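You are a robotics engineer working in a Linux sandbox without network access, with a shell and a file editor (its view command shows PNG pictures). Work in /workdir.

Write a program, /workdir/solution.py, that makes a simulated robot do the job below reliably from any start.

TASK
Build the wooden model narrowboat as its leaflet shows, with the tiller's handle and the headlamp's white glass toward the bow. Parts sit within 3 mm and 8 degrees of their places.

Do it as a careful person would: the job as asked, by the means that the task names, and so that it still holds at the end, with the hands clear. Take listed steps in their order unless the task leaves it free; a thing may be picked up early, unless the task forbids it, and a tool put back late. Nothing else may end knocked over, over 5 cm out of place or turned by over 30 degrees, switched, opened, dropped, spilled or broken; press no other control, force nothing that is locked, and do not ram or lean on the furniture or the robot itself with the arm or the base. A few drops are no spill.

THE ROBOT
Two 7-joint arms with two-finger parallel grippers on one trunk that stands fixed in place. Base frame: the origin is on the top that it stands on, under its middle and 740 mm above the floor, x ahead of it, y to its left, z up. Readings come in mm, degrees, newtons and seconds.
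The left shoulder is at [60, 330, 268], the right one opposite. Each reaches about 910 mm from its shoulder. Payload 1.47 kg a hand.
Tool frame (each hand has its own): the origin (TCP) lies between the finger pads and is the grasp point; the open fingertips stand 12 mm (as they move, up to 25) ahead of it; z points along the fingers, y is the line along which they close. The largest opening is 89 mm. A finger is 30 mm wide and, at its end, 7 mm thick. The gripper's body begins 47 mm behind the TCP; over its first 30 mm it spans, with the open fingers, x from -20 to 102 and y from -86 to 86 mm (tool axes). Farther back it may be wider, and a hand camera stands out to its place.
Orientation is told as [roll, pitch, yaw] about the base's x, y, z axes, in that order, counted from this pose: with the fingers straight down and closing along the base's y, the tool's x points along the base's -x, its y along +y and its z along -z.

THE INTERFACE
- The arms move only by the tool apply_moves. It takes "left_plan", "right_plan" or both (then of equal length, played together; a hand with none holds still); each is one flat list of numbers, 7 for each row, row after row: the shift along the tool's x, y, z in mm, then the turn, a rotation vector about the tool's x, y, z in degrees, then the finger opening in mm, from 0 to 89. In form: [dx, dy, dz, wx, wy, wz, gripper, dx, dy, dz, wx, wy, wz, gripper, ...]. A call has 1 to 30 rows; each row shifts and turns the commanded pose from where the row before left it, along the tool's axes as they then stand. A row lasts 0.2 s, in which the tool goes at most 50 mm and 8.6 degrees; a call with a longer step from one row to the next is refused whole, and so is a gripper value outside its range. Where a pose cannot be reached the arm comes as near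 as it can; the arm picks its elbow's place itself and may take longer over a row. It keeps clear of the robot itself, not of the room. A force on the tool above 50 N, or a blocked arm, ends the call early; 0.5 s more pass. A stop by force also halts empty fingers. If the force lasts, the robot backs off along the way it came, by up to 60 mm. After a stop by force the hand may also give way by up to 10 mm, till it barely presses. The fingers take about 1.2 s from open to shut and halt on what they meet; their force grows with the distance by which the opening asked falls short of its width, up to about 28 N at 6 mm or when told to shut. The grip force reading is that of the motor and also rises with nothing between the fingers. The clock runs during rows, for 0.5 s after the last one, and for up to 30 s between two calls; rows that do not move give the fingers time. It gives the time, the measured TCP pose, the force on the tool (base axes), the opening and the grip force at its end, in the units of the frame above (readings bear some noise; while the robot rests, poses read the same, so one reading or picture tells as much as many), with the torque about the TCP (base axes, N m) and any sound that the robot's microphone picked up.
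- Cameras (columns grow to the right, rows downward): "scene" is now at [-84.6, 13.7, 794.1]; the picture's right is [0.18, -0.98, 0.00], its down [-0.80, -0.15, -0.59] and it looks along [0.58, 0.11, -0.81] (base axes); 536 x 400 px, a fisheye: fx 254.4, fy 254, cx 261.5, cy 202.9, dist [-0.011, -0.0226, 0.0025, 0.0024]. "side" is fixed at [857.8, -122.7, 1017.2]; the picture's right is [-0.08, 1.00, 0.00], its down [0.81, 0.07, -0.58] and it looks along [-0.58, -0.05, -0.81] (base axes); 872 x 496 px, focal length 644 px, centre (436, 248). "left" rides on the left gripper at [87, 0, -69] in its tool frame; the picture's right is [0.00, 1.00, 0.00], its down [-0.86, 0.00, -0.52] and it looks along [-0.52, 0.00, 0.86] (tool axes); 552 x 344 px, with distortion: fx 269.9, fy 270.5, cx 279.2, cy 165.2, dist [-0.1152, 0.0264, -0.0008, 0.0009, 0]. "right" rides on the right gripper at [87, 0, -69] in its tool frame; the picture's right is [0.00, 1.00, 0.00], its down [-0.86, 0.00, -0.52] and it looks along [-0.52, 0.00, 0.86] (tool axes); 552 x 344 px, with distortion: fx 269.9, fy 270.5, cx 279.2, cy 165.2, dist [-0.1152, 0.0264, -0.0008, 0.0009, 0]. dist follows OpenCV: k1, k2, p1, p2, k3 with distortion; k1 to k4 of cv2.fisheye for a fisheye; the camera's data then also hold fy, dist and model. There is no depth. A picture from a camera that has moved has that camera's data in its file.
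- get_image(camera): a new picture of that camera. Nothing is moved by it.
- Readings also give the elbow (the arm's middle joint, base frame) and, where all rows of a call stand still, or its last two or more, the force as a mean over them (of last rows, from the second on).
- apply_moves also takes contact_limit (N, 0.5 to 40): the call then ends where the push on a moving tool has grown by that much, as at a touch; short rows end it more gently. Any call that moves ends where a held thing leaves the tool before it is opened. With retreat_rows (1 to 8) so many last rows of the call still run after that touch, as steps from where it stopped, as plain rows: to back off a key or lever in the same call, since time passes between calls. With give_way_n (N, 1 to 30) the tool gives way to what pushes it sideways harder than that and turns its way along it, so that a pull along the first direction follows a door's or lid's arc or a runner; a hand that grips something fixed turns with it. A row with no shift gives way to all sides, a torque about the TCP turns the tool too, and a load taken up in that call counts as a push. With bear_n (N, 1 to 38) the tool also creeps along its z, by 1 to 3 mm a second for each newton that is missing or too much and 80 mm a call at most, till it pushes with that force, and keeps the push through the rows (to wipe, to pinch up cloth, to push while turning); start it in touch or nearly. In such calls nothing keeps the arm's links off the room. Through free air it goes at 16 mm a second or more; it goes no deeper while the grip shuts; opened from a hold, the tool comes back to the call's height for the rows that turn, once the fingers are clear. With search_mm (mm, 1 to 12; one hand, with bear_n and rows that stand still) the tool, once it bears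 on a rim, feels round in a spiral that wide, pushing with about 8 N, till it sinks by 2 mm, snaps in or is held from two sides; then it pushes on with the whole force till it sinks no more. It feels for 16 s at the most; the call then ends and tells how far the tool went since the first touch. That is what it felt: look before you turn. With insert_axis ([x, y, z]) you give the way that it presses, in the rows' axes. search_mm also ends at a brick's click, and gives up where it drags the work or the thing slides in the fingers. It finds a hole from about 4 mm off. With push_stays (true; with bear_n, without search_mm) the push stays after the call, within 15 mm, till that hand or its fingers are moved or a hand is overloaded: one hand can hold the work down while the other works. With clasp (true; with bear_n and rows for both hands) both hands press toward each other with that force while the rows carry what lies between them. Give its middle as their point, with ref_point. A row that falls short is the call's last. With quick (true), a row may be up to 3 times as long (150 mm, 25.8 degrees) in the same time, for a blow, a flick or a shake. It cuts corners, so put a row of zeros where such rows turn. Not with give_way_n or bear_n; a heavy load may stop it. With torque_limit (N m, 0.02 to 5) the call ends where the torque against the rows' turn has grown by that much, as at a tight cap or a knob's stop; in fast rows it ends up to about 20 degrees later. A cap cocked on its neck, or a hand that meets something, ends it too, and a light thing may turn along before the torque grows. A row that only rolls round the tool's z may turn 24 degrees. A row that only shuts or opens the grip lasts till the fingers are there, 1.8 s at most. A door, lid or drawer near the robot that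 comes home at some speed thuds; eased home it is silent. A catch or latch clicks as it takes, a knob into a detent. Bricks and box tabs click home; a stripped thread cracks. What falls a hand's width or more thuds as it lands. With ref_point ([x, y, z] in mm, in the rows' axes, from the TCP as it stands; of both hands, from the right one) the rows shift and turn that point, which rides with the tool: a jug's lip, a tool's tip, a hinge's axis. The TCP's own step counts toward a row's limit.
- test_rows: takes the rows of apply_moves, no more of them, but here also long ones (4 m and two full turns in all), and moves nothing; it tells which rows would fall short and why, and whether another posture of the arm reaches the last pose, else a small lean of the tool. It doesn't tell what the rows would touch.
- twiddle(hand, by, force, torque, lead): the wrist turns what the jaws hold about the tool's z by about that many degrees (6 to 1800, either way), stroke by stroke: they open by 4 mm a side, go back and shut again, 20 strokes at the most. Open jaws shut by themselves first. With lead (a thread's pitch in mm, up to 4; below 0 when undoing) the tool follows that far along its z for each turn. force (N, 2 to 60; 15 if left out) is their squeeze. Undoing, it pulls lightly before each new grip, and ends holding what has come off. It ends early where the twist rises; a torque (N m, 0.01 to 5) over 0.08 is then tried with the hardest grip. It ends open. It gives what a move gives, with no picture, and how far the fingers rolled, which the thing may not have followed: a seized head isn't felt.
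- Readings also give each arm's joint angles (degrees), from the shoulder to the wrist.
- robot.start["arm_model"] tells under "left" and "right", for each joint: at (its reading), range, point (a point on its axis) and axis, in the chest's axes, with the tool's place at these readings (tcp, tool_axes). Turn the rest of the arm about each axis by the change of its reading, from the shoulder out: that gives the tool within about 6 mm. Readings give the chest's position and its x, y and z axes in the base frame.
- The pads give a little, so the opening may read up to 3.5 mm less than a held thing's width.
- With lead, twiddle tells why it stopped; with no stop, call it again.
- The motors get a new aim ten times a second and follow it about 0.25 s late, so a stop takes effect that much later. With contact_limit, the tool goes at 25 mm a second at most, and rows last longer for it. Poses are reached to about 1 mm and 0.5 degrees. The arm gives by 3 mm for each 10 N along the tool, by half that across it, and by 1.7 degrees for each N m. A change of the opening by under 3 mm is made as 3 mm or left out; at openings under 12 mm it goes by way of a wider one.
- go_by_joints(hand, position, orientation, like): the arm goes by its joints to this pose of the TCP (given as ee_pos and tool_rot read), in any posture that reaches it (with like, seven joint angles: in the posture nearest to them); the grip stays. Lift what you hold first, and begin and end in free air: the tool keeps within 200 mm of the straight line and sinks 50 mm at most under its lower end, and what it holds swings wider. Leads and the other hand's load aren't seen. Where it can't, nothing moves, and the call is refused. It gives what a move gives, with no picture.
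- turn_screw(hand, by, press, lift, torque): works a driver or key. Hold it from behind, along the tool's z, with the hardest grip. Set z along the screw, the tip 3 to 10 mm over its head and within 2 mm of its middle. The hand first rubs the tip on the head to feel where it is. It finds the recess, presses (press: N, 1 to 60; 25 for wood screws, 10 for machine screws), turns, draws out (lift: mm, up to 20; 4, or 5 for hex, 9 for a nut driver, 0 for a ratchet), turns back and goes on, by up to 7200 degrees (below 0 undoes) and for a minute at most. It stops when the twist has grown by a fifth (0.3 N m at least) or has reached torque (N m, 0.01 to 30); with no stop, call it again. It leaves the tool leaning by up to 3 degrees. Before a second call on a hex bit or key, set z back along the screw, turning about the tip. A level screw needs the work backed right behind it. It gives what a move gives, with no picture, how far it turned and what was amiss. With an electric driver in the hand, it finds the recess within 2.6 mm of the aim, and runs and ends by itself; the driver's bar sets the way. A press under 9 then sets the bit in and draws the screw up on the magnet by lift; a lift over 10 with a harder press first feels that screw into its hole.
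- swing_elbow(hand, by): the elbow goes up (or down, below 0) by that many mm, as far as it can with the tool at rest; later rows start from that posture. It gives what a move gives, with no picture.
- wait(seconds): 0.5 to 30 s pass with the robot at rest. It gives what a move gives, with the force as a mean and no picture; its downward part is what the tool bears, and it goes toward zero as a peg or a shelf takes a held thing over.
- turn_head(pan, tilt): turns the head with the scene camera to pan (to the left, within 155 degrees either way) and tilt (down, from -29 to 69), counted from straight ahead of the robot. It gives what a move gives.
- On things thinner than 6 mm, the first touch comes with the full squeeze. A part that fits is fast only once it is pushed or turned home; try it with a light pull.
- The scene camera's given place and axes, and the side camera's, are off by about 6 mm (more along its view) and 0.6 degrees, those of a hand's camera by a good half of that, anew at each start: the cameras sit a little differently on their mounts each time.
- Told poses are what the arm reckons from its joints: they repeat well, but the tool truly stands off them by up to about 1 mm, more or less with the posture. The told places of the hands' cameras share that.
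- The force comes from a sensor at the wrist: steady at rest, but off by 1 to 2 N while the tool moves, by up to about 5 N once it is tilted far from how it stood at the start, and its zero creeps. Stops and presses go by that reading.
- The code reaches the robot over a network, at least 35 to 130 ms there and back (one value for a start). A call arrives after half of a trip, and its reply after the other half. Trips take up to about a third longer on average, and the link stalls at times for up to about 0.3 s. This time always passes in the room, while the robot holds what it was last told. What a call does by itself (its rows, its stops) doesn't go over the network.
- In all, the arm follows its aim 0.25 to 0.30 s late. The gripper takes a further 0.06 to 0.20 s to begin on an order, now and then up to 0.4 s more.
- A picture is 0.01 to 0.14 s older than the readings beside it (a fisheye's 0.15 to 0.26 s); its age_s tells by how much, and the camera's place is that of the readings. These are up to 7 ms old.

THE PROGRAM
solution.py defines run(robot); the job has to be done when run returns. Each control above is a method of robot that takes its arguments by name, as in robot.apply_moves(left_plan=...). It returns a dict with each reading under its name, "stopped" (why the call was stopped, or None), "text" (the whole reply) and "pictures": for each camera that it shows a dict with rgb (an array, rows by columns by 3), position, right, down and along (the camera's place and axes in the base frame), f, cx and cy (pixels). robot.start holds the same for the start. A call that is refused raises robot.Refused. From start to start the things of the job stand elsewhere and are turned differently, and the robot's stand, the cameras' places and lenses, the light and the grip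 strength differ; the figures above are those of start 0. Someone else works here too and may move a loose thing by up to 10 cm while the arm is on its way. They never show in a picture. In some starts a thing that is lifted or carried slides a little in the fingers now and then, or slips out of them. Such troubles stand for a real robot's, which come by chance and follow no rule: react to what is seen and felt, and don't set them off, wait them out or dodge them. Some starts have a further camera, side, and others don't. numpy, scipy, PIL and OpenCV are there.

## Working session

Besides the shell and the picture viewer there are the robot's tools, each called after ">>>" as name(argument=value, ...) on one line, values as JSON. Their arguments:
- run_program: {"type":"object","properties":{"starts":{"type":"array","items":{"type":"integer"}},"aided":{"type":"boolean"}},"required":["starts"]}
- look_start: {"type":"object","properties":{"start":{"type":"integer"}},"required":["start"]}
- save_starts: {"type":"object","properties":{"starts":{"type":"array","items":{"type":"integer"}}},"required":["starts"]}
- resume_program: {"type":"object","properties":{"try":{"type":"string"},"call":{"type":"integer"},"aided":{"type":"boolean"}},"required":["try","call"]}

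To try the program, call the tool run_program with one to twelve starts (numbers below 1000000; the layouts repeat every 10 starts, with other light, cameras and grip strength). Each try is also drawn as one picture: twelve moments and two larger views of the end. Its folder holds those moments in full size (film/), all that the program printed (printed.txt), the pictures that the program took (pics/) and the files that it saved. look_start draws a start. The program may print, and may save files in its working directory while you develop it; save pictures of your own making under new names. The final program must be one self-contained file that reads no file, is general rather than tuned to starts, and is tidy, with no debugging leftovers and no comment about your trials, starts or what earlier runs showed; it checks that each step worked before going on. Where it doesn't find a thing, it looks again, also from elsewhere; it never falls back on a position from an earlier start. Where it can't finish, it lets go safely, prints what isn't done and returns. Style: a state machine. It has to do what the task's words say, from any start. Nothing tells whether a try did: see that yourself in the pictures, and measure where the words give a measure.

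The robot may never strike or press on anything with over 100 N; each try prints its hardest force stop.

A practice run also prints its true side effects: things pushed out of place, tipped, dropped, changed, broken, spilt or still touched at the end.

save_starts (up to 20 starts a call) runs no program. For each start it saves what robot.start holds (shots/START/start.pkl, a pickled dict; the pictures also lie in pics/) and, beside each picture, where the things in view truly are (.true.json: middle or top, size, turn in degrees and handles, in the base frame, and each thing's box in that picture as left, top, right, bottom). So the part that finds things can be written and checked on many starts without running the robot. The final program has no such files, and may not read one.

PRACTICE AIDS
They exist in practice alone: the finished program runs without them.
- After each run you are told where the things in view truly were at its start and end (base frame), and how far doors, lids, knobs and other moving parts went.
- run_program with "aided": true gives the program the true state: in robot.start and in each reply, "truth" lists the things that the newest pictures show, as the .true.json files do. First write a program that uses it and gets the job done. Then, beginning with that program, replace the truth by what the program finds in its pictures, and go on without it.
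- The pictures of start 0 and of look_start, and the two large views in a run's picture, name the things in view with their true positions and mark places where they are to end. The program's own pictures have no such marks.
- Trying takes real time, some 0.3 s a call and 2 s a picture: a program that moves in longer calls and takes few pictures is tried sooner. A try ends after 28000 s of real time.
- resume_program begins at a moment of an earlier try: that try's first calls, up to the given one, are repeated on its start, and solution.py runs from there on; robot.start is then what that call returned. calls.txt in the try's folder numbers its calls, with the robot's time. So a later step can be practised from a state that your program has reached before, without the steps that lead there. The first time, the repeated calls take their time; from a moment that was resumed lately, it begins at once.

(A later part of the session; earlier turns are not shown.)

```bash
cd /workdir && cat src/f_bench.py dev/env.py dev/t6.py dev/find1.py; ls runs dev; cat sheet.py
```

```text
# ---------------------------------------------------------------- the bench

SMALL_PARTS = tuple(kind for kind in PARTS if kind.small)
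# Places to look at from high up, on a hand's own side: x, y, the bearings to try, and the elevation.
SURVEY = ((400, 130, (0, -30), 70), (430, 400, (0, 30, -30), 75),
          (120, 480, (180, 150, -150, 120, -120), 65), (130, 130, (180, 150, -150), 70))
SECOND_SURVEY = ((470, 250, (40, 70, 10), 65), (500, 0, (-20, 0), 60), (300, 560, (90, 60, 120), 70),
                 (40, 460, (-150, 180, -120), 60), (60, 170, (150, 180, 120), 55), (270, 0, (-90, -60, -120), 80))
# Views of the hull that tell how a camera sits: place along the hull, distance, bearing, elevation.
CALIBRATION = ((-130, 190, 0, 80), (-130, 170, -90, 50), (130, 190, 0, 45), (130, 170, 90, 60), (0, 260, 180, 65))


class Bench:
    """The arms, what is known to be on the table, and the looking that keeps this knowledge fresh."""

    def __init__(self, robot):
        self.robot, readings = robot, dict(robot.start)
        self.arms = [Arm(robot, hand, readings) for hand in HANDS]
        self.cameras = {arm: Camera(robot.start["pictures"][arm.hand], arm.pose) for arm in self.arms}
        for arm, mate in zip(self.arms, self.arms[::-1]):
            arm.mate = mate
        with self.planning():
            for arm in self.arms:
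                arm.park_joints = arm.postures([arm.park_pose], [])[0][1]
        self.active = self.arms[0]
        self.fixtures = {}
        self.loose, self.built, self.holders = [], [], []

    # -- what is where

    @property
    def hull(self):
        return self.fixtures[HULL]

    def things(self, without=None):
        return [thing for thing in [*self.fixtures.values(), *self.built, *self.loose] if thing is not without]

    def missing(self):
        return [kind for kind in PARTS if sum(thing.kind is kind for thing in self.things()) < kind.count]

    def background(self):
        """Solids that stand for the leaflet and for the other people's things behind it."""
        if LEAFLET not in self.fixtures:
            return [box((385, 900), (-420, 420), (0, 275), GREY), box((600, 1200), (-450, 450), (0, 600), GREY)]
        foot, wide = self.fixtures[LEAFLET].pose, (-214, 214)
        return moved([Solid(slab((-4, 200), wide, 0), slab((148, 200), wide, 268), GREY),
                      box((200, 700), (-330, 330), (0, 600), GREY), box((195, 700), (-900, 900), (0, 50), GREY)], foot)

    def obstacles(self, without=None):
        """Coarse solids for planning the arms' ways; while parts are missing, they may lie anywhere."""
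        solids = [thing.bounds for thing in self.things(without) if thing.kind is not LEAFLET]
        return solids + self.holders + self.background() + [box((-80, 900), (-700, 700), (0, 30), GREY)] * bool(
            self.missing())

    def surroundings(self, without=None):
        """Fine solids for planning where the fingers go."""
        return solids_of(self.things(without)) + self.holders + self.background() + TRUNK

    # -- taking turns

    @contextlib.contextmanager
    def planning(self):
        """Within this, each arm plans as if its mate were out of the way."""
        for arm in self.arms:
            arm.taken_as_parked = True
        try:
            yield
        finally:
            for arm in self.arms:
                arm.taken_as_parked = False

    def park(self, arm):
        if gap_between(arm.pose, arm.park_pose)[0] > 10:
            solids = self.obstacles()
            if not (arm.travel(arm.park_pose, arm.park_joints, solids) or arm.go(arm.park_pose, solids)):
                raise Trouble(f"the {arm.hand} arm found no way to its resting place")

    def use(self, arm):
        self.park(arm.mate)
        self.active = arm

    # -- looking

    def snap(self, arm):
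        arm.rest()
        picture = self.robot.get_image(camera=arm.hand)["pictures"][arm.hand]
        return View(picture, self.cameras[arm], arm.opening)

    def standpoints(self, arm, target, distance, bearings, elevation):
        """The ways in which an arm can look at a place: cost, bearing, pose and posture of each."""
        solids, found = self.obstacles(), []
        screens = self.background() + TRUNK
        with self.planning():
            for bearing in bearings:
                pose = camera_pose(np.array(target, float), distance, bearing, elevation)
                eye = carry(pose, CAMERA_PLACE)
                if cast(screens, eye, unit(target - eye)[None])[0][0] < distance - 25:
                    continue
                postures = arm.postures([pose], solids)
                if postures and arm.room(postures[0][1], solids)[0] > 14:
                    found.append((postures[0][0], bearing, pose, postures[0][1]))
        return sorted(found, key=lambda standpoint: standpoint[0])

    def look(self, arm, target, distance, bearings, elevation):
        """A list with one view of a place from the best of some bearings, or an empty one."""
        self.use(arm)
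        for _, _, pose, posture in self.standpoints(arm, target, distance, bearings, elevation):
            if arm.travel(pose, posture, self.obstacles()):
                return [self.snap(arm)]
        return []

    def circle(self, target, distance, count, first=0):
        """Yields views of a place from well different sides, with the arm that gets round it best."""
        def spread(standpoint, taken):
            apart = min((abs((standpoint[1] - other[1] + 180) % 360 - 180) for other in taken), default=110)
            return min(apart, 110) - 0.4 * standpoint[0]

        tours = []
        for arm in self.arms:
            standpoints = []
            for elevation in (56, 72, 42):
                if len(standpoints) < 2 * count:
                    standpoints += self.standpoints(arm, target, distance, range(first, first + 360, 30), elevation)
            taken, worth = [], 25.0 * (arm is self.active)
            while standpoints and len(taken) < count + 2:
                best = max(range(len(standpoints)), key=lambda k: spread(standpoints[k], taken))
                worth += max(spread(standpoints[best], taken), 5) * (len(taken) < count)
                taken.append(standpoints.pop(best))
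            tours.append((worth * bool(taken), arm, sorted(taken[:count], key=lambda s: s[3][6]) + taken[count:]))
        for _, arm, tour in sorted(tours, key=lambda tour: -tour[0]):
            left = count
            for _, _, pose, posture in tour:
                self.use(arm)
                if left and arm.travel(pose, posture, self.obstacles()):
                    left -= 1
                    yield self.snap(arm)
            if left < count:
                return

    def survey(self, arm, places):
        return [view for x, y, bearings, elevation in places for view in self.look(
            arm, np.array([x, arm.side * y, 0]), 400, [arm.side * bearing for bearing in bearings], elevation)]

    def calibrate(self, arm):
        """Finds how a hand's camera sits on its mount, from several views of the hull. Returns the views."""
        views = [view for x, distance, bearing, elevation in CALIBRATION for view in self.look(
            arm, carry(self.hull.pose, (x, 0, DECK)), distance, arm.side * bearing + np.array([0, 25, -25]), elevation)]
        if len(views) < 3:
            raise Trouble(f"the {arm.hand} camera got too few views of the hull")
        self.cameras[arm].offset = np.eye(4)
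        level = flat(*self.hull.pose[:2, 3], yaw_of(self.hull.pose))
        fit = refine(HULL.shape, level, views, stiffness((8, 8, 0.3), (0.1, 0.1, 2)),
                     reaches=(14, 11, 9, 7, 5, 3, 2, 1.5, 1.5), calibrate=True)
        if fit.support < 0.5:
            raise Trouble(f"the {arm.hand} camera's views of the hull do not agree")
        self.fixtures[HULL] = Thing(HULL, fit.pose)
        return views

    def inspect(self, spot, first=0):
        """Looks closely at a place and notes the missing small part that lies there, if one does."""
        kinds, views = [kind for kind in self.missing() if kind.small], []
        for view in self.circle(spot, 175, 3, first):
            views.append(view)
            remainder = Remainder(view, self.things())
            if len(views) == 1 and all(remainder.denies(kind, spot) for kind in kinds):
                return []
        found = discover(kinds, views, self.things(), spot)[:1] if views else []
        self.loose += [thing for thing in found if thing.merit > 0.4]
        return found

    def take_stock(self, views, visits=14):
        """Notes the missing parts that some views from afar show, going close to each small one."""
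        self.loose += discover([kind for kind in self.missing() if not kind.small], views, self.things())
        visited = []
        while len(visited) < visits:
            remainders = [Remainder(view, self.things()) for view in views]
            spots = [(fit - (kind is CHIMNEY) - (spot[0] > 570), spot) for kind in self.missing() if kind.small
                     for fit, _, _, spot in sightings(kind, remainders)
                     if all(np.linalg.norm(spot - other) > 25 for other in visited)]
            if not spots:
                break
            here = self.active.pose[:3, 3]
            visited.append(max(spots, key=lambda pair: pair[0] - np.linalg.norm(pair[1] - here) / 1500)[1])
            self.inspect(visited[-1])
import sys,pickle,time,glob; sys.path[:0]=['/workdir','/workdir/dev']
import os; os.environ['OPENBLAS_NUM_THREADS']='1'
for f in sorted(glob.glob('/workdir/src/*.py')): exec(compile(open(f).read(),f,'exec'))
from sheet import sheet
np.set_printoptions(suppress=True,linewidth=170,precision=2)
def survey(st):
    S=pickle.load(open(glob.glob(f'/workdir/runs/00[78]_start{st}/survey.pkl')[0],'rb')); start=pickle.load(open(f'/workdir/shots/{st}/start.pkl','rb'))
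    C={h:Camera(start['pictures'][h],tool_pose(start[h+'_ee_pos'],start[h+'_tool_rot'])) for h in HANDS}; truth=[]
    for s in S:
        s['view']=View(s['pic'],C[s['hand']],89)
        for t in s['truth']:
            if t not in truth: truth.append(t)
    return S,C,truth,start
def draw(v,items,scale=3,crop=True,screens=(),pad=10):
    im=cv2.resize(np.clip(v.colours,0,255).astype('u1')[:,:,::-1],None,fx=scale,fy=scale,interpolation=cv2.INTER_CUBIC); U=[]
    for sh,T in items:
        uv=outline(v,sh,T,screens,2)[1]; U.append(uv)
        for u in uv: cv2.circle(im,tuple((((u+.5)*scale-.5)*8).astype(int)),6,(0,255,0),-1,cv2.LINE_AA,3)
    uv=np.vstack(U) if U else []
    if crop and len(uv):
        a=np.maximum((uv.min(0)-pad)*scale,0).astype(int); b=((uv.max(0)+pad)*scale).astype(int); im=im[a[1]:b[1],a[0]:b[0]]
    return np.ascontiguousarray(im[::-1,::-1])

import pickle,time
def run(robot):
    B=Bench(robot); out=[]; T0=time.time()
    snap0=Bench.snap; get0=robot.get_image; tag=['survey']
    class R:
        def get_image(self,camera):
            r=get0(camera=camera); out.append(dict(tag=tag[0],hand=camera,pic=r['pictures'][camera],truth=r.get('truth'),opening=B.active.opening)); return r
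    B.robot=R()
    for a in B.arms:
        p=a.pose; a.slide(frame((min(p[0,3],360),p[1,3],max(p[2,3],330)),p[:3,:3]))
    V=[]
    for a in B.arms:
        tag[0]='survey'; V+=B.survey(a,SURVEY)
        if HULL not in B.fixtures: B.fixtures[HULL]=find_fixture(HULL,V,[])
        tag[0]='calib'; B.calibrate(a); print(a.hand,B.cameras[a].offset[:3,3].round(1),rotvec_of(B.cameras[a].offset).round(2),round(time.time()-T0))
    for k in (LEAFLET,PEG_BOARD): B.fixtures[k]=find_fixture(k,V,B.things())
    ins0=B.inspect; n=[0]
    def ins(spot):
        n[0]+=1; tag[0]=('close',n[0],spot); k=len(out); r=ins0(spot); print(spot.round(),B.active.hand,len(out)-k,[(t.kind.name,t.centre.round(1).tolist(),round(angle_between(t.pose[:3,2],Z)),round(float(t.merit),2)) for t in r],round(time.time()-T0)); return r
    B.inspect=ins
    B.take_stock(V); print('missing',[k.name for k in B.missing()],B.active.readings['time'])
    pickle.dump(dict(pics=out,offsets={a.hand:B.cameras[a].offset for a in B.arms},places={a.hand:B.cameras[a].place for a in B.arms},things=[(t.kind.name,t.pose) for t in B.things()]),open('tour.pkl','wb'))
_leg0=Arm._leg
def _leg(self,goal,posture):
    try: _leg0(self,goal,posture)
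    except self.robot.Refused as e:
        print('REF',self.hand,e,self.joints,posture.round(1),goal[:3,3].round(),self.pose[:3,3].round()); raise
Arm._leg=_leg
exec(open('/workdir/dev/env.py').read())
cal=pickle.load(open('dev/cal.pkl','rb'))
NAME={'model hull':HULL,'red cabin':RED_CABIN,'blue cabin':BLUE_CABIN,'green cabin':GREEN_CABIN,'cabin roof':ROOF,'model chimney':CHIMNEY,'model water can':CAN,'mushroom vent':VENT,'model life ring':RING,'model tiller':TILLER,'bow board':BOW_BOARD,'model headlamp':LAMP,'model boat leaflet':LEAFLET,'peg board':PEG_BOARD}
_c=explain; LOG=[]
def explain(*a):
    t0=time.time(); t=_c(*a); LOG.append((a[0].name,round(time.time()-t0,1),t and (t.centre.round().astype(int).tolist(),round(float(angle_between(t.pose[:3,2],Z))),round(yaw_of(t.pose)),round(float(t.merit),2)))); return t
def report(found,truth):
    out=[]
    for t in truth:
        k=NAME.get(t['name'])
        if not k: continue
        c=[f for f in found if f.kind is k]
        if not c: out.append(f"MISS {k.name} {t['centre']}"); continue
        f=min(c,key=lambda f:np.linalg.norm(f.centre-t['centre'])); d=np.linalg.norm(f.centre-t['centre']); tilt=angle_between(f.pose[:3,2],Z)
        bad=d>(7 if k is not LEAFLET else 30) or abs(tilt-t['tilt'])>12 or (t['tilt']==0 and k.folds<3 and k not in (LEAFLET,PEG_BOARD) and abs((yaw_of(f.pose)-t['yaw']+180/k.folds)%(360/k.folds)-180/k.folds)>10)
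        out.append(f"{k.name[:6]} {f.merit:.2f}"+(f" BAD(d{d:.0f} t{tilt:.0f}/{t['tilt']} y{yaw_of(f.pose):.0f}/{t['yaw']})" if bad else ''))
    print('  '+', '.join(out))
if __name__=='__main__':
  print([(k.name,round(k.shape.radius),len(k.shape.edge),len(k.shape.skin)) for k in PARTS+FIXTURES])
  for st in map(int,sys.argv[2:]):
    S,C,truth,_=survey(st); V=[s['view'] for s in S if s['tag']=='survey']; t0=time.time(); LOG.clear()
    known=[find_fixture(HULL,V[:4],[])]; print(st,'first hull',[(t.centre.round(),round(yaw_of(t.pose)),round(float(t.merit),2)) for t in known])
    for h in HANDS: C[h].offset=cal[st,h]
    known[0]=sharpen(HULL,known[0].pose,seeing(V,HULL,known[0].pose),[]); known+=[find_fixture(LEAFLET,V,known)]; known+=[find_fixture(PEG_BOARD,V,known)]
    known+=discover([k for k in PARTS if not k.small],V,known)
    print(st,round(time.time()-t0,1)); report(known,[t for t in truth if t['name'] in NAME and not NAME[t['name']].small])
    R=[Remainder(v,known) for v in V]; out=[]
    for k in PARTS:
        if k.small:
            P=[p[2] for p in sightings(k,R)]; T=[np.array(t['centre']) for t in truth if NAME.get(t['name']) is k]
            out.append(f"{k.name[:5]} {[next((i for i,p in enumerate(P) if np.linalg.norm((p-t)[:2])<20),None) for t in T]}/{len(P)}")
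    print('  ',*out)
    if sys.argv[1]=='v':
        for l in LOG: print('    ',*l)
        sheet([draw(v,[(t.kind.shape,t.pose) for t in known],1,False) for v in V],'v/a.png',3,1)
dev:
cal.pkl
cal0.py
col1.py
env.py
find1.py
find2.py
find3.py
fing1.py
fing2.py
kin0.py
leaf1.py
lib0.py
m1.py
meas1.py
meas2.py
o1.py
offL0.npy
offL0b.npy
offR4.npy
t1.py
t2.py
t3.py
t4.py
t5.py
t6.py
t7.py
vis0.py

runs:
002_start1
003_start0
004_start0
005_start0
006_start4
007_start6
008_start10
008_start11
008_start12
008_start13
008_start14
008_start15
008_start16
008_start17
008_start18
008_start19
009_start20
009_start21
009_start23
009_start25
009_start26
009_start28
010_start24
import sys, cv2, numpy as np
def sheet(files,out,cols,scale=1.0,labels=None):
    ims=[cv2.imread(f) if isinstance(f,str) else f for f in files]
    h=max(i.shape[0] for i in ims); w=max(i.shape[1] for i in ims)
    rows=(len(ims)+cols-1)//cols
    S=np.zeros((rows*h,cols*w,3),np.uint8)
    for k,i in enumerate(ims):
        i=i.copy()
        lab=labels[k] if labels else (files[k][-28:] if isinstance(files[k],str) else '')
        cv2.putText(i,lab,(4,14),0,0.45,(0,255,255),1)
        S[k//cols*h:k//cols*h+i.shape[0],k%cols*w:k%cols*w+i.shape[1]]=i
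    if scale!=1: S=cv2.resize(S,None,fx=scale,fy=scale,interpolation=cv2.INTER_CUBIC if scale>1 else cv2.INTER_AREA)
    cv2.imwrite(out,S)
if __name__=='__main__':
    sheet(sys.argv[4:],sys.argv[1],int(sys.argv[2]),float(sys.argv[3]))
```

View /workdir/start0/pics/000_side.png

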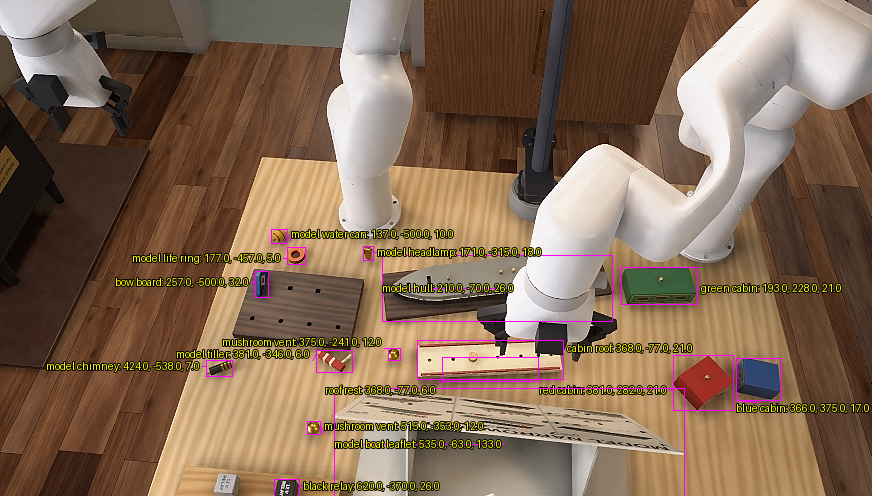

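```bash
cd /workdir && cat dev/t7.py; cat runs/010_start24/printed.txt | cut -c1-400; for s in 21 26 28; do echo == $s; cat runs/009_start$s/printed.txt | cut -c1-260; done
```

```text
def run(robot):
    B=Bench(robot); L,R=B.arms
    for a in B.arms:
        p=a.pose; a.slide(frame((min(p[0,3],360),p[1,3],max(p[2,3],330)),p[:3,:3]))
    B.park(R)
    def test(a,g):
        d=inverse(a.aim)@g; r=robot.test_rows(**{a.hand+'_plan':[float(x) for x in [*d[:3,3],*rotvec_of(d),89]]}); return r['text'][:260]
    def jump(a,g,q):
        try: a._leg(g,np.array(q,float)); return 'ok'
        except robot.Refused as e: return str(e)[:40]
    P=lambda x,y,z,yaw=-90,t=0: turn(Z*0)@frame((x,y,z))@turn(Z*yaw)@tool_pose((0,0,0),(0,t,0))
    print(L.go(P(260,-130,200),B.obstacles()),L.joints)
    for g in((200,-200,150),(150,-200,150),(100,-150,150)):
        print(g,test(L,P(*g)))
    for g in((200,-200,150),(150,-190,150),(110,-160,150),(260,-130,200)):
        print(g,L.slide(P(*g)),L.pose[:3,3],L.joints,L.reading('elbow'))
    for g,e in(((200,-200,150),0),((200,-200,150),25),((200,-200,150),50),((150,-190,150),50),((110,-160,150),60)):
        q,ok=L.chain.solve(P(*g),L.joints,np.array([e*1.])); print(g,q[0].round(),ok,jump(L,P(*g),q[0]),L.joints)
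True [ 63.4   7.8   3.2 112.3  -0.3  60.1 156.6]
(200, -200, 150) every row is in reach
(150, -200, 150) left hand would fall short: row 1 (row 1: the arm would meet the other arm; short by 39.0 mm and 0.0 degrees; no clear posture reaches the last pose from here; it does with the tool turned by [0.0, 30.0, 0.0] degrees about the base axes)
(100, -150, 150) left hand would fall short: row 1 (row 1: the arm would meet the other arm; short by 15.0 mm and 0.0 degrees; no clear posture reaches the last pose from here; it does with the tool turned by [0.0, 15.0, 0.0] degrees about the base axes)
(200, -200, 150) None [ 200.  -200.6  150. ] [ 69.4  19.5   6.5 105.1  -2.5  55.6 166.8] [106.  190.1 526.9]
(150, -190, 150) fell short [ 192.8 -198.6  149.8] [ 69.8  18.9   6.7 106.1  -2.5  55.3 167.4] [103.7 193.1 528.1]
(110, -160, 150) fell short [ 192.9 -198.7  149.8] [ 69.8  18.9   6.7 106.   -2.5  55.3 167.4] [103.7 193.1 528.1]
(260, -130, 200) None [ 259.5 -129.2  199.3] [ 62.9   7.4   3.8 112.8  -0.4  59.8 157. ] [ 98.  249.1 552. ]
(200, -200, 150) [ 75.  19.   0. 105.  -0.  55. 165.] [ True] ok [ 75.7  19.4  -0.6 105.    0.2  55.7 165. ]
(200, -200, 150) [ 53.  21.  25. 105. -11.  56. 172.] [ True] ok [ 53.4  21.   24.5 105.1 -10.4  56.2 172.3]
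(200, -200, 150) [  32.   28.   50.  104.  -25.   59. -178.] [False] ok [  27.6   31.    56.   103.9  -29.1   61.  -175.5]
(150, -190, 150) [  35.   23.   50.  110.  -21.   57. -175.] [False] it found no way there; nothing moved [  27.6   31.    56.   103.9  -29.1   61.  -175.5]
(110, -160, 150) [  28.   18.   60.  118.  -19.   54. -172.] [ True] it found no way there; nothing moved [  27.6   31.    56.   103.9  -29.1   61.  -175.5]
== 21
REF left it found no way there; nothing moved [  4.3 -54.   22.6 169.8  33.   75.4 -44.7] [ -8.2 -75.9  46.3 176.6  48.4  79.8  58.8] [213. 229. 109.] [200. 196. 139.]
left [ 2.4 -0.2  2.1] [ 0.18 -0.12  0.12] 38
REF right it found no way there; nothing moved [  10.7  -39.3  -15.7  122.3   65.2   97.5 -141.7] [  60.7 -104.9  -52.5  144.3   41.    65.1 -118.5] [ 242. -333.  583.] [ 311. -156.  577.]
right [ 1.1 -0.6 -2.4] [0.1  0.21 0.37] 74
[324. -58.  12.] right 3 [('water can', [322.0, -56.1, 10.5], 91, 0.72)] 91
REF left it found no way there; nothing moved [  21.4    8.1   14.3   90.8   47.4   68.  -106.7] [  35.3   21.1   57.4  122.4  -29.2   38.  -158.9] [  55. -198.  128.] [ 452. -125.  422.]
REF left it found no way there; nothing moved [ 49.7  15.5  11.1 103.   30.7  52.9  -1.6] [8.480e+01 2.270e+01 1.000e-01 1.150e+02 1.600e+01 3.870e+01 1.026e+02] [  83. -213.   78.] [ 283. -221.  234.]
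REF left it found no way there; nothing moved [ 49.7  15.5  11.1 103.   30.7  52.9  -1.6] [8.750e+01 1.880e+01 1.000e-01 1.226e+02 1.180e+01 2.980e+01 1.377e+02] [  71. -202.   78.] [ 283. -221.  234.]
REF right it found no way there; nothing moved [  60.4  -21.7    2.2  159.6 -171.5  -51.5 -153.4] [  61.7  -12.     0.4  162.2 -170.7  -39.5 -155.6] [  83. -213.   78.] [  83. -213.  128.]
REF right it found no way there; nothing moved [ 40.6 -71.1  21.7 154.6 -49.9  73.4 -69.6] [-1.000e-01 -1.053e+02  4.190e+01  1.612e+02  3.760e+01  1.261e+02
 -5.120e+01] [  71. -202.  188.] [ 295. -229.  451.]
REF right it found no way there; nothing moved [  1.  -29.6  41.1 161.3  43.2 -73.  -90.6] [  -2.1 -105.2   19.9  158.9 -168.3   25.6   80.1] [ 187. -214.  669.] [ 403. -185.  527.]
REF right it found no way there; nothing moved [  -8.3  -57.5   52.3  148.8 -132.7  -72.    -4.9] [  15.6  -80.4   55.9  166.9 -134.4  -81.9   57.3] [  28. -213.  128.] [ 107. -101.  189.]
REF right it found no way there; nothing moved [  -8.3  -57.5   52.3  148.8 -132.7  -72.    -4.9] [  27.4  -44.9   34.8  159.9 -148.4  -55.2   75.4] [  77. -155.  154.] [ 107. -101.  189.]
[  55. -229.   12.] right 0 [] 138
[ 328. -411.   12.] right 3 [('life ring', [330.3, -410.0, 5.4], 8, 0.63)] 153
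[ 373. -217.   12.] right 3 [('vent', [372.4, -215.3, 11.3], 1, 0.93)] 167
[ 377. -277.   12.] right 3 [('tiller', [366.6, -281.3, 5.8], 89, 0.74)] 179
[102. -44.  12.] right 2 [('headlamp', [108.8, -40.4, 17.7], 1, 0.94)] 193
REF left it found no way there; nothing moved [72.9 59.7 -0.2 51.7 11.8 66.5 98.1] [ 7.46e+01  4.98e+01 -1.00e-01  7.06e+01  9.90e+00  5.23e+01  1.29e+02] [ 222. -352.   78.] [ 233. -363.   78.]
REF left it found no way there; nothing moved [ 62.7  25.6  -7.4  71.4  -0.8  88.6 -67.5] [ 74.9  45.9  -0.5  70.2  17.6  51.7 -54.9] [ 209. -374.  135.] [ 383. -146.  293.]
[ 206. -379.   12.] left 2 [('bow board', [206.0, -379.0, 31.0], 1, 0.55)] 215
[ 541. -311.   12.] right 3 [] 237
REF left it found no way there; nothing moved [  52.9   -7.8   -8.3  139.5    8.4   60.8 -112.2] [ 8.800e+01  1.450e+01  1.000e-01  1.243e+02  3.700e+00  4.290e+01
 -1.247e+02] [  69. -147.   84.] [283.  70. 139.]
REF left it found no way there; nothing moved [  52.2  -12.5   -7.9  135.2    7.4   69.5 -110.4] [ 87.9  15.5   0.  124.    2.6  38.  -34.1] [  74. -167.   84.] [283.  70. 190.]
REF left it found no way there; nothing moved [  52.2  -12.5   -7.9  135.2    7.4   69.5 -110.4] [ 86.8  15.2   0.  124.1  -4.   39.1  59.9] [  94. -162.   84.] [283.  70. 190.]
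REF left it found no way there; nothing moved [ 60.5  -0.5   5.1 115.2   2.4  72.5  21. ] [ 86.9  14.2   0.3 124.4  -2.5  43.9 148.9] [  89. -142.   84.] [233. -73. 234.]
REF left it found no way there; nothing moved [ 60.5  -0.5   5.1 115.2   2.4  72.5  21. ] [ 87.1  15.5   0.  124.   -2.2  37.9  28.9] [  89. -167.   84.] [233. -73. 234.]
REF right it found no way there; nothing moved [  15.   -36.8   47.2  156.4 -150.9  -53.8 -111.9] [  15.6  -42.5   40.9  150.1 -154.4  -66.1 -112.2] [  94. -162.  194.] [  94. -162.  134.]
REF right it found no way there; nothing moved [  15.   -36.8   47.2  156.4 -150.9  -53.8 -111.9] [  16.4  -41.6   41.3  151.3 -154.1  -64.  -111.7] [  93. -162.  184.] [  94. -162.  134.]
REF right it found no way there; nothing moved [  15.   -36.8   47.2  156.4 -150.9  -53.8 -111.9] [   5.4  -32.1   59.2  160.6 -143.9  -45.   -87.7] [  89. -167.   84.] [  94. -162.  134.]
REF right it found no way there; nothing moved [  15.   -36.8   47.2  156.4 -150.9  -53.8 -111.9] [  16.4  -41.6   41.3  151.3 -154.1  -64.  -111.7] [  93. -162.  184.] [  94. -162.  134.]
[  81. -154.   12.] right 1 [('chimney', [97.1, -150.9, 6.6], 90, 0.74)] 258
missing ['vent'] 470.0
== 26
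REF left it found no way there; nothing moved [ 58.6  -6.    3.1 106.8  -1.9  79.6  16.5] [ 75.5  19.3   0.8  79.1  -8.2  83.2 -77.7] [ 227. -211.  307.] [278. -60. 330.]
REF left it found no way there; nothing moved [ 58.6  -6.    3.1 106.8  -1.9  79.6  16.5] [ 75.2  21.    0.  109.3 -10.4  48.1 -97.9] [ 224. -195.  117.] [278. -60. 330.]
left [ 3.4  3.  -1.6] [-0.13  0.49  0.24] 20
right [-1.7  2.6 -3.6] [ 0.37 -0.69 -0.43] 47
[ 170. -474.   12.] right 3 [('headlamp', [171.0, -462.1, 18.8], 0, 0.83)] 69
REF right it found no way there; nothing moved [-142.7  -22.9   34.   163.9 -157.2  -40.1   20.6] [-141.4  -32.3   29.9  160.5 -158.3  -53.    20.1] [  55. -470.  134.] [  55. -469.   84.]
[  43. -477.   12.] right 3 [('vent', [45.3, -476.1, 11.5], 1, 0.88)] 85
[ 521. -309.   12.] right 3 [('water can', [522.4, -310.6, 10.6], 90, 0.7)] 106
[ 415. -300.   12.] right 3 [('tiller', [402.3, -287.4, 5.9], 90, 0.77)] 124
[ 401. -415.   12.] right 3 [('chimney', [409.9, -425.8, 7.2], 89, 0.72)] 138
[ 367. -444.   12.] right 3 [('life ring', [366.2, -443.8, 15.4], 47, 0.79)] 151
missing ['vent', 'bow board'] 264.6
== 28
left [1.4 1.6 1.6] [-0.05  0.29  0.08] 25
right [ 0.2 -0.5 -4.3] [ 0.3  -0.76  0.17] 55
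REF left it found no way there; nothing moved [  40.2  -11.3   13.7  126.1  -30.1   59.3 -129.1] [  66.4   22.6   25.1  119.2  -27.5   33.4 -128.8] [  65. -214.   78.] [396.  20. 277.]
REF left it found no way there; nothing moved [ 61.1   6.9   6.9 118.6  -7.3  49.9 -14.3] [8.220e+01 2.500e+01 1.000e-01 1.113e+02 1.570e+01 4.060e+01 1.006e+02] [ 108. -225.   78.] [ 265. -134.  178.]
REF left it found no way there; nothing moved [ 61.1   6.9   6.9 118.6  -7.3  49.9 -14.3] [ 84.6  20.8   0.3 119.4  12.   31.4 135. ] [  96. -214.   78.] [ 265. -134.  178.]
REF left it found no way there; nothing moved [ 61.1   6.9   6.9 118.6  -7.3  49.9 -14.3] [  39.6   29.3   49.4  120.5  -38.7   34.  -155.5] [  80. -210.   78.] [ 265. -134.  178.]
REF right it found no way there; nothing moved [  82.7  -43.7   29.5  153.2 -114.9  -52.   132.1] [  45.5  -37.3   33.3  153.9 -167.7  -66.7  126.2] [  65. -214.  188.] [-222. -154.  254.]
REF right it found no way there; nothing moved [  39.3  -55.8   26.8  137.8 -154.2  -83.5  153.2] [  -0.8  -43.8   29.1  145.3 -162.4  -86.3  166.2] [ 108. -225.  268.] [   7. -165.  314.]
[  80. -241.   12.] right 2 [('headlamp', [86.9, -233.4, 18.4], 2, 0.5)] 103
REF left it found no way there; nothing moved [  30.1    1.7   17.9  102.   -17.8   78.4 -122.5] [  77.7   24.5   -0.   100.3    3.5   55.9 -104.3] [ 171. -227.  134.] [434.  19. 315.]
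REF left it found no way there; nothing moved [  30.1    1.7   17.9  102.   -17.8   78.4 -122.5] [ 7.680e+01  2.930e+01  1.000e-01  1.025e+02 -3.100e+00  4.620e+01
  4.900e+01] [ 198. -235.   84.] [434.  19. 315.]
REF left it found no way there; nothing moved [ 51.1  15.   11.5 102.6 -10.8  64.7   8.4] [ 76.9  28.4   0.  102.9  -2.7  50.9 138.7] [ 193. -215.   84.] [ 337. -128.  202.]
REF left it found no way there; nothing moved [ 51.1  15.   11.5 102.6 -10.8  64.7   8.4] [ 7.740e+01  2.950e+01  1.000e-01  1.024e+02  9.000e-01  4.520e+01
 -1.320e+01] [ 186. -242.   84.] [ 337. -128.  202.]
REF left it found no way there; nothing moved [ 51.1  15.   11.5 102.6 -10.8  64.7   8.4] [ 7.740e+01  2.820e+01  1.000e-01  1.030e+02  1.100e+00  5.170e+01
 -1.633e+02] [ 178. -215.   84.] [ 337. -128.  202.]
[ 186. -227.   12.] right 3 [('life ring', [183.2, -230.8, 7.6], 20, 0.46)] 131
[ 259. -280.   12.] left 3 [('bow board', [257.5, -287.0, 31.3], 1, 0.56)] 147
REF left it found no way there; nothing moved [ 56.7  10.6  -9.8  80.9 -19.8 117.7 -90.6] [  75.4   51.1   -0.    63.9   13.7   79.  -138.9] [ 165. -285.   85.] [390.  96. 381.]
REF left it found no way there; nothing moved [ 56.7  10.6  -9.8  80.9 -19.8 117.7 -90.6] [74.4 41.7  0.  82.1 12.3 59.8 67.9] [ 192. -282.   78.] [390.  96. 381.]
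REF left it found no way there; nothing moved [ 69.3  23.9  -5.9  84.7 -10.8  87.1  25.3] [ 80.5  37.2  -0.   88.4  -2.3  56.8 141.7] [ 168. -269.   84.] [ 332. -120.  228.]
REF left it found no way there; nothing moved [ 69.3  23.9  -5.9  84.7 -10.8  87.1  25.3] [75.8 49.6  0.  67.6  8.3 70.8 42.5] [ 188. -298.   78.] [ 332. -120.  228.]
REF left it found no way there; nothing moved [ 69.3  23.9  -5.9  84.7 -10.8  87.1  25.3] [ 80.3  37.5   0.   88.2  -3.4  55.4 112.3] [ 173. -275.   84.] [ 332. -120.  228.]
REF right it found no way there; nothing moved [-44.5 -52.3  23.3 152.6  23.5  84.  -92.1] [-24.2 -73.1  54.1 178.1  49.4  84.4 -21.8] [ 192. -282.   78.] [ 288. -358.  233.]
REF right it found no way there; nothing moved [ -11.4   -8.5    9.   156.5 -104.7  -33.   -17.2] [  -2.2   -6.     0.   159.1 -167.5  -44.6   17.5] [ 165. -285.   85.] [ 368. -154.  144.]
REF right it found no way there; nothing moved [-94.2 -41.7 -19.7  92.2 -70.4 -80.7  44.7] [-48.  -42.7 -20.7 115.  -18.2 -58.6  80. ] [  53. -505.  937.] [ 162. -360.  883.]
[ 160. -282.   12.] right 2 [('vent', [161.1, -282.9, 11.3], 3, 0.84)] 183
[ 407. -153.   12.] right 3 [('vent', [406.1, -153.3, 11.3], 1, 0.88)] 197
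[227. -33.  12.] right 3 [('tiller', [227.5, -45.1, 6.1], 91, 0.71)] 211
[ 540. -305.   12.] right 3 [('chimney', [546.2, -305.2, 7.0], 89, 0.72)] 226
missing ['water can'] 432.3
```

```bash
cd /workdir && sed -i 's/P=\[p\[2\] for p/P=[p[3] for p/' dev/find1.py && time python3 dev/find1.py q 10 11 12 13 14 15 16 17 18 19 2>&1 | cut -c1-250
```

```text
[('red cabin', 49, 364, 393), ('blue cabin', 41, 272, 398), ('green cabin', 69, 444, 399), ('roof', 126, 1364, 339), ('chimney', 23, 824, 210), ('water can', 17, 1064, 151), ('life ring', 17, 1080, 200), ('vent', 12, 584, 208), ('tiller', 34, 688, 28
10 first hull [(array([211., -76.,  25.]), -79, 0.43)]
10 6.6
  hull 0.72, red ca 0.90, blue c 0.92, green  0.93, roof 0.78, leafle 0.88, peg bo 0.76
   chimn [2]/12 water [1]/7 life  [0]/5 vent [1, 2]/7 tille [0]/1 headl [2]/8 bow b [0]/2
11 first hull [(array([202.,  80.,  27.]), -90, 0.58)]
11 8.0
  hull 0.72, red ca 0.90, blue c 0.80, green  0.76, roof 0.75, leafle 0.72, peg bo 0.79
   chimn [2]/15 water [0]/13 life  [0]/7 vent [1, 0]/10 tille [0]/2 headl [4]/11 bow b [0]/2
12 first hull [(array([264., -89.,  25.]), -90, 0.71)]
12 5.7
  hull 0.83, red ca 0.83, blue c 0.97, green  0.90, roof 0.88, leafle 0.83, peg bo 0.77
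   chimn [2]/8 water [0]/6 life  [0]/5 vent [1, 0]/7 tille [0]/1 headl [4]/6 bow b [0]/2
13 first hull [(array([241.,  17.,  27.]), -90, 0.53)]
13 5.1
  hull 0.69, red ca 0.61, blue c 0.82, green  0.77, roof 0.71, leafle 0.69, peg bo 0.85
   chimn [1]/10 water [1]/7 life  [0]/4 vent [0, 2]/7 tille [0]/1 headl [5]/8 bow b [0]/1
14 first hull [(array([257.,  30.,  28.]), -90, 0.68)]
14 5.4
  hull 0.85, red ca 0.82, blue c 0.96, green  0.87, roof 0.77, leafle 0.69, peg bo 0.88
   chimn [2]/9 water [0]/6 life  [0]/1 vent [3, 0]/10 tille [0]/1 headl [1]/9 bow b [0]/2
15 first hull [(array([246., 111.,  30.]), -93, 0.44)]
15 6.3
  hull 0.84, red ca 0.90, blue c 0.86, green  0.89, roof 0.76, leafle 0.83, peg bo 0.81
   chimn [2]/7 water [1]/9 life  [0]/4 vent [1, 2]/7 tille [0]/1 headl [2]/7 bow b [0]/1
16 first hull [(array([252., -73.,  29.]), -90, 0.53)]
16 6.9
  hull 0.82, red ca 0.95, blue c 0.82, green  0.83, roof 0.83, leafle 0.61, peg bo 0.73
   chimn [3]/12 water [2]/8 life  [0]/4 vent [2, 1]/8 tille [0]/1 headl [0]/9 bow b [0]/1
17 first hull [(array([225.,  22.,  29.]), -93, 0.64)]
17 6.1
  hull 0.81, red ca 0.70, blue c 0.86, green  0.88, roof 0.81, leafle 0.83, peg bo 0.83
   chimn [3]/11 water [0]/7 life  [0]/4 vent [3, 0]/8 tille [0]/1 headl [1]/9 bow b [0]/2
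18 first hull [(array([269., 182.,  30.]), -90, 0.52)]
18 5.7
  hull 0.86, red ca 0.94, blue c 0.88, green  0.95, roof 0.85, leafle 0.71, peg bo 0.92
   chimn [4]/11 water [0]/9 life  [0]/6 vent [0, 1]/8 tille [0]/1 headl [1]/8 bow b [0]/1
19 first hull [(array([207., -26.,  25.]), -90, 0.66)]
19 6.1
  hull 0.79, red ca 0.78, blue c 0.85, green  0.87, roof 0.88, leafle 0.74, peg bo 0.84
   chimn [8]/12 water [0]/9 life  [0]/1 vent [0, 1]/13 tille [0]/1 headl [2]/12 bow b [0]/3
real	1m30.184s
user	1m25.825s
sys	0m4.812s
```

```bash
cd /workdir && ls runs/009_start20 runs/009_start20/pics | head -60; cat runs/009_start20/printed.txt | cut -c1-200 | tail -20; cat runs/009_start20/pics/001_left.json 2>/dev/null | head -c 900
```

```text
runs/009_start20:
calls.txt
film
film.png
pics
printed.txt
solution.py

runs/009_start20/pics:
000_left.json
000_left.png
000_right.json
000_right.png
000_scene.json
000_scene.png
000_side.json
000_side.png
010_left.json
010_left.png
016_left.json
016_left.png
020_left.json
020_left.png
025_left.json
025_left.png
031_left.json
031_left.png
034_left.json
034_left.png
038_left.json
038_left.png
050_right.json
050_right.png
056_right.json
056_right.png
061_right.json
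061_right.png
066_right.json
066_right.png
071_right.json
071_right.png
075_right.json
075_right.png
079_right.json
079_right.png
    ~~~~~~~~~~~~^^^^^^^^^^^^^
  File "solution.py", line 1441, in ins
    n[0]+=1; tag[0]=('close',n[0],spot); k=len(out); r=ins0(spot); print(spot.round(),B.active.hand,len(out)-k,[(t.kind.name,t.centre.round(1).tolist(),round(angle_between(t.pose[:3,2],Z)),round(float
                                                       ~~~~^^^^^^
  File "solution.py", line 1399, in inspect
    for view in self.circle(spot, 175, 3, first):
                ~~~~~~~~~~~^^^^^^^^^^^^^^^^^^^^^
  File "solution.py", line 1360, in circle
    standpoints += self.standpoints(arm, target, distance, range(first, first + 360, 30), elevation)
                   ~~~~~~~~~~~~~~~~^^^^^^^^^^^^^^^^^^^^^^^^^^^^^^^^^^^^^^^^^^^^^^^^^^^^^^^^^^^^^^^^^
  File "solution.py", line 1328, in standpoints
    solids, found = self.obstacles(), []
                    ~~~~~~~~~~~~~~^^
  File "solution.py", line 1289, in obstacles
    return solids + self.holders + self.background() + [box((-80, 900), (-700, 700), (0, 30), GREY)] * bool(
                                   ~~~~~~~~~~~~~~~^^
  File "solution.py", line 1282, in background
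    foot, wide = self.fixtures[LEAFLET].pose, (-214, 214)
                 ^^^^^^^^^^^^^^^^^^^^^^^^^^^
AttributeError: 'NoneType' object has no attribute 'pose'
```

```bash
cd /workdir && cat runs/009_start20/pics/010_left.json; echo; head -30 runs/009_start20/calls.txt | cut -c1-200; grep -v '^ \|Trace' runs/009_start2[035]/printed.txt | cut -c1-200; python3 sheet.py v/a.png 3 0.8 runs/009_start20/pics/0{10,16,20,50,56,61}*.png runs/009_start23/pics/0[0-9][1-9]*.png
```

```text
{"position": [265.9, 395.5, 362.6], "right": [-0.5021, -0.8648, 0.0008], "down": [-0.8169, 0.4746, 0.3278], "along": [-0.2839, 0.1639, -0.9447], "f": 269.9, "cx": 279.2, "cy": 165.2, "fy": 270.5, "dist": [-0.1152, 0.0264, -0.0008, 0.0009, 0], "model": "radial", "age_s": 0.047}
1 1.1 s apply_moves
2 1.9 s apply_moves
3 5.4 s go_by_joints
4 8.8 s go_by_joints
5 11.0 s go_by_joints
6 12.7 s go_by_joints
7 13.7 s wait
8 13.8 s get_image
9 15.9 s go_by_joints
10 17.5 s go_by_joints
11 19.0 s go_by_joints
12 20.1 s wait
13 20.2 s get_image
14 25.9 s go_by_joints
15 26.9 s wait
16 27.0 s get_image
17 30.8 s go_by_joints
18 34.2 s go_by_joints
19 35.3 s wait
20 35.4 s get_image
21 38.7 s go_by_joints
22 42.2 s go_by_joints
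23 43.3 s wait
24 43.4 s get_image
25 46.0 s go_by_joints
26 47.0 s wait
27 47.1 s get_image
28 50.2 s go_by_joints
29 51.3 s wait
30 51.4 s get_image
runs/009_start20/printed.txt:REF left it found no way there; nothing moved [ 69.4  -2.3   0.2 137.   -3.   43.9  13.8] [ 77.5  20.7   0.  109.7 -10.5  48.3 -95.6] [ 202. -198.  117.] [212. -63. 133.]
runs/009_start20/printed.txt:left [-2.7  2.  -2.5] [-0.19  0.42  0.05] 27
runs/009_start20/printed.txt:right [1.6 2.6 1.1] [ 0.1  -0.07 -0.09] 52
runs/009_start20/printed.txt:AttributeError: 'NoneType' object has no attribute 'pose'
runs/009_start23/printed.txt:REF left it found no way there; nothing moved [ 39.5 -46.   -0.3 143.5   2.5  81.5 104. ] [ 74.6   2.6   1.2 100.3  -8.1  78.7 -77.5] [ 210. -134.  311.] [252. 160. 296.]
runs/009_start23/printed.txt:left [-2.7 -1.  -1.8] [-0.34 -0.11 -0.28] 21
runs/009_start23/printed.txt:right [ 2.1  1.5 -3.2] [-0.02 -0.38 -0.03] 50
runs/009_start23/printed.txt:AttributeError: 'NoneType' object has no attribute 'pose'
runs/009_start25/printed.txt:left [-0.7  5.  -4.8] [-0.29 -0.14  0.05] 21
runs/009_start25/printed.txt:right [0.8 2.  4.7] [ 0.29 -0.07 -0.18] 44
runs/009_start25/printed.txt:AttributeError: 'NoneType' object has no attribute 'pose'
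```

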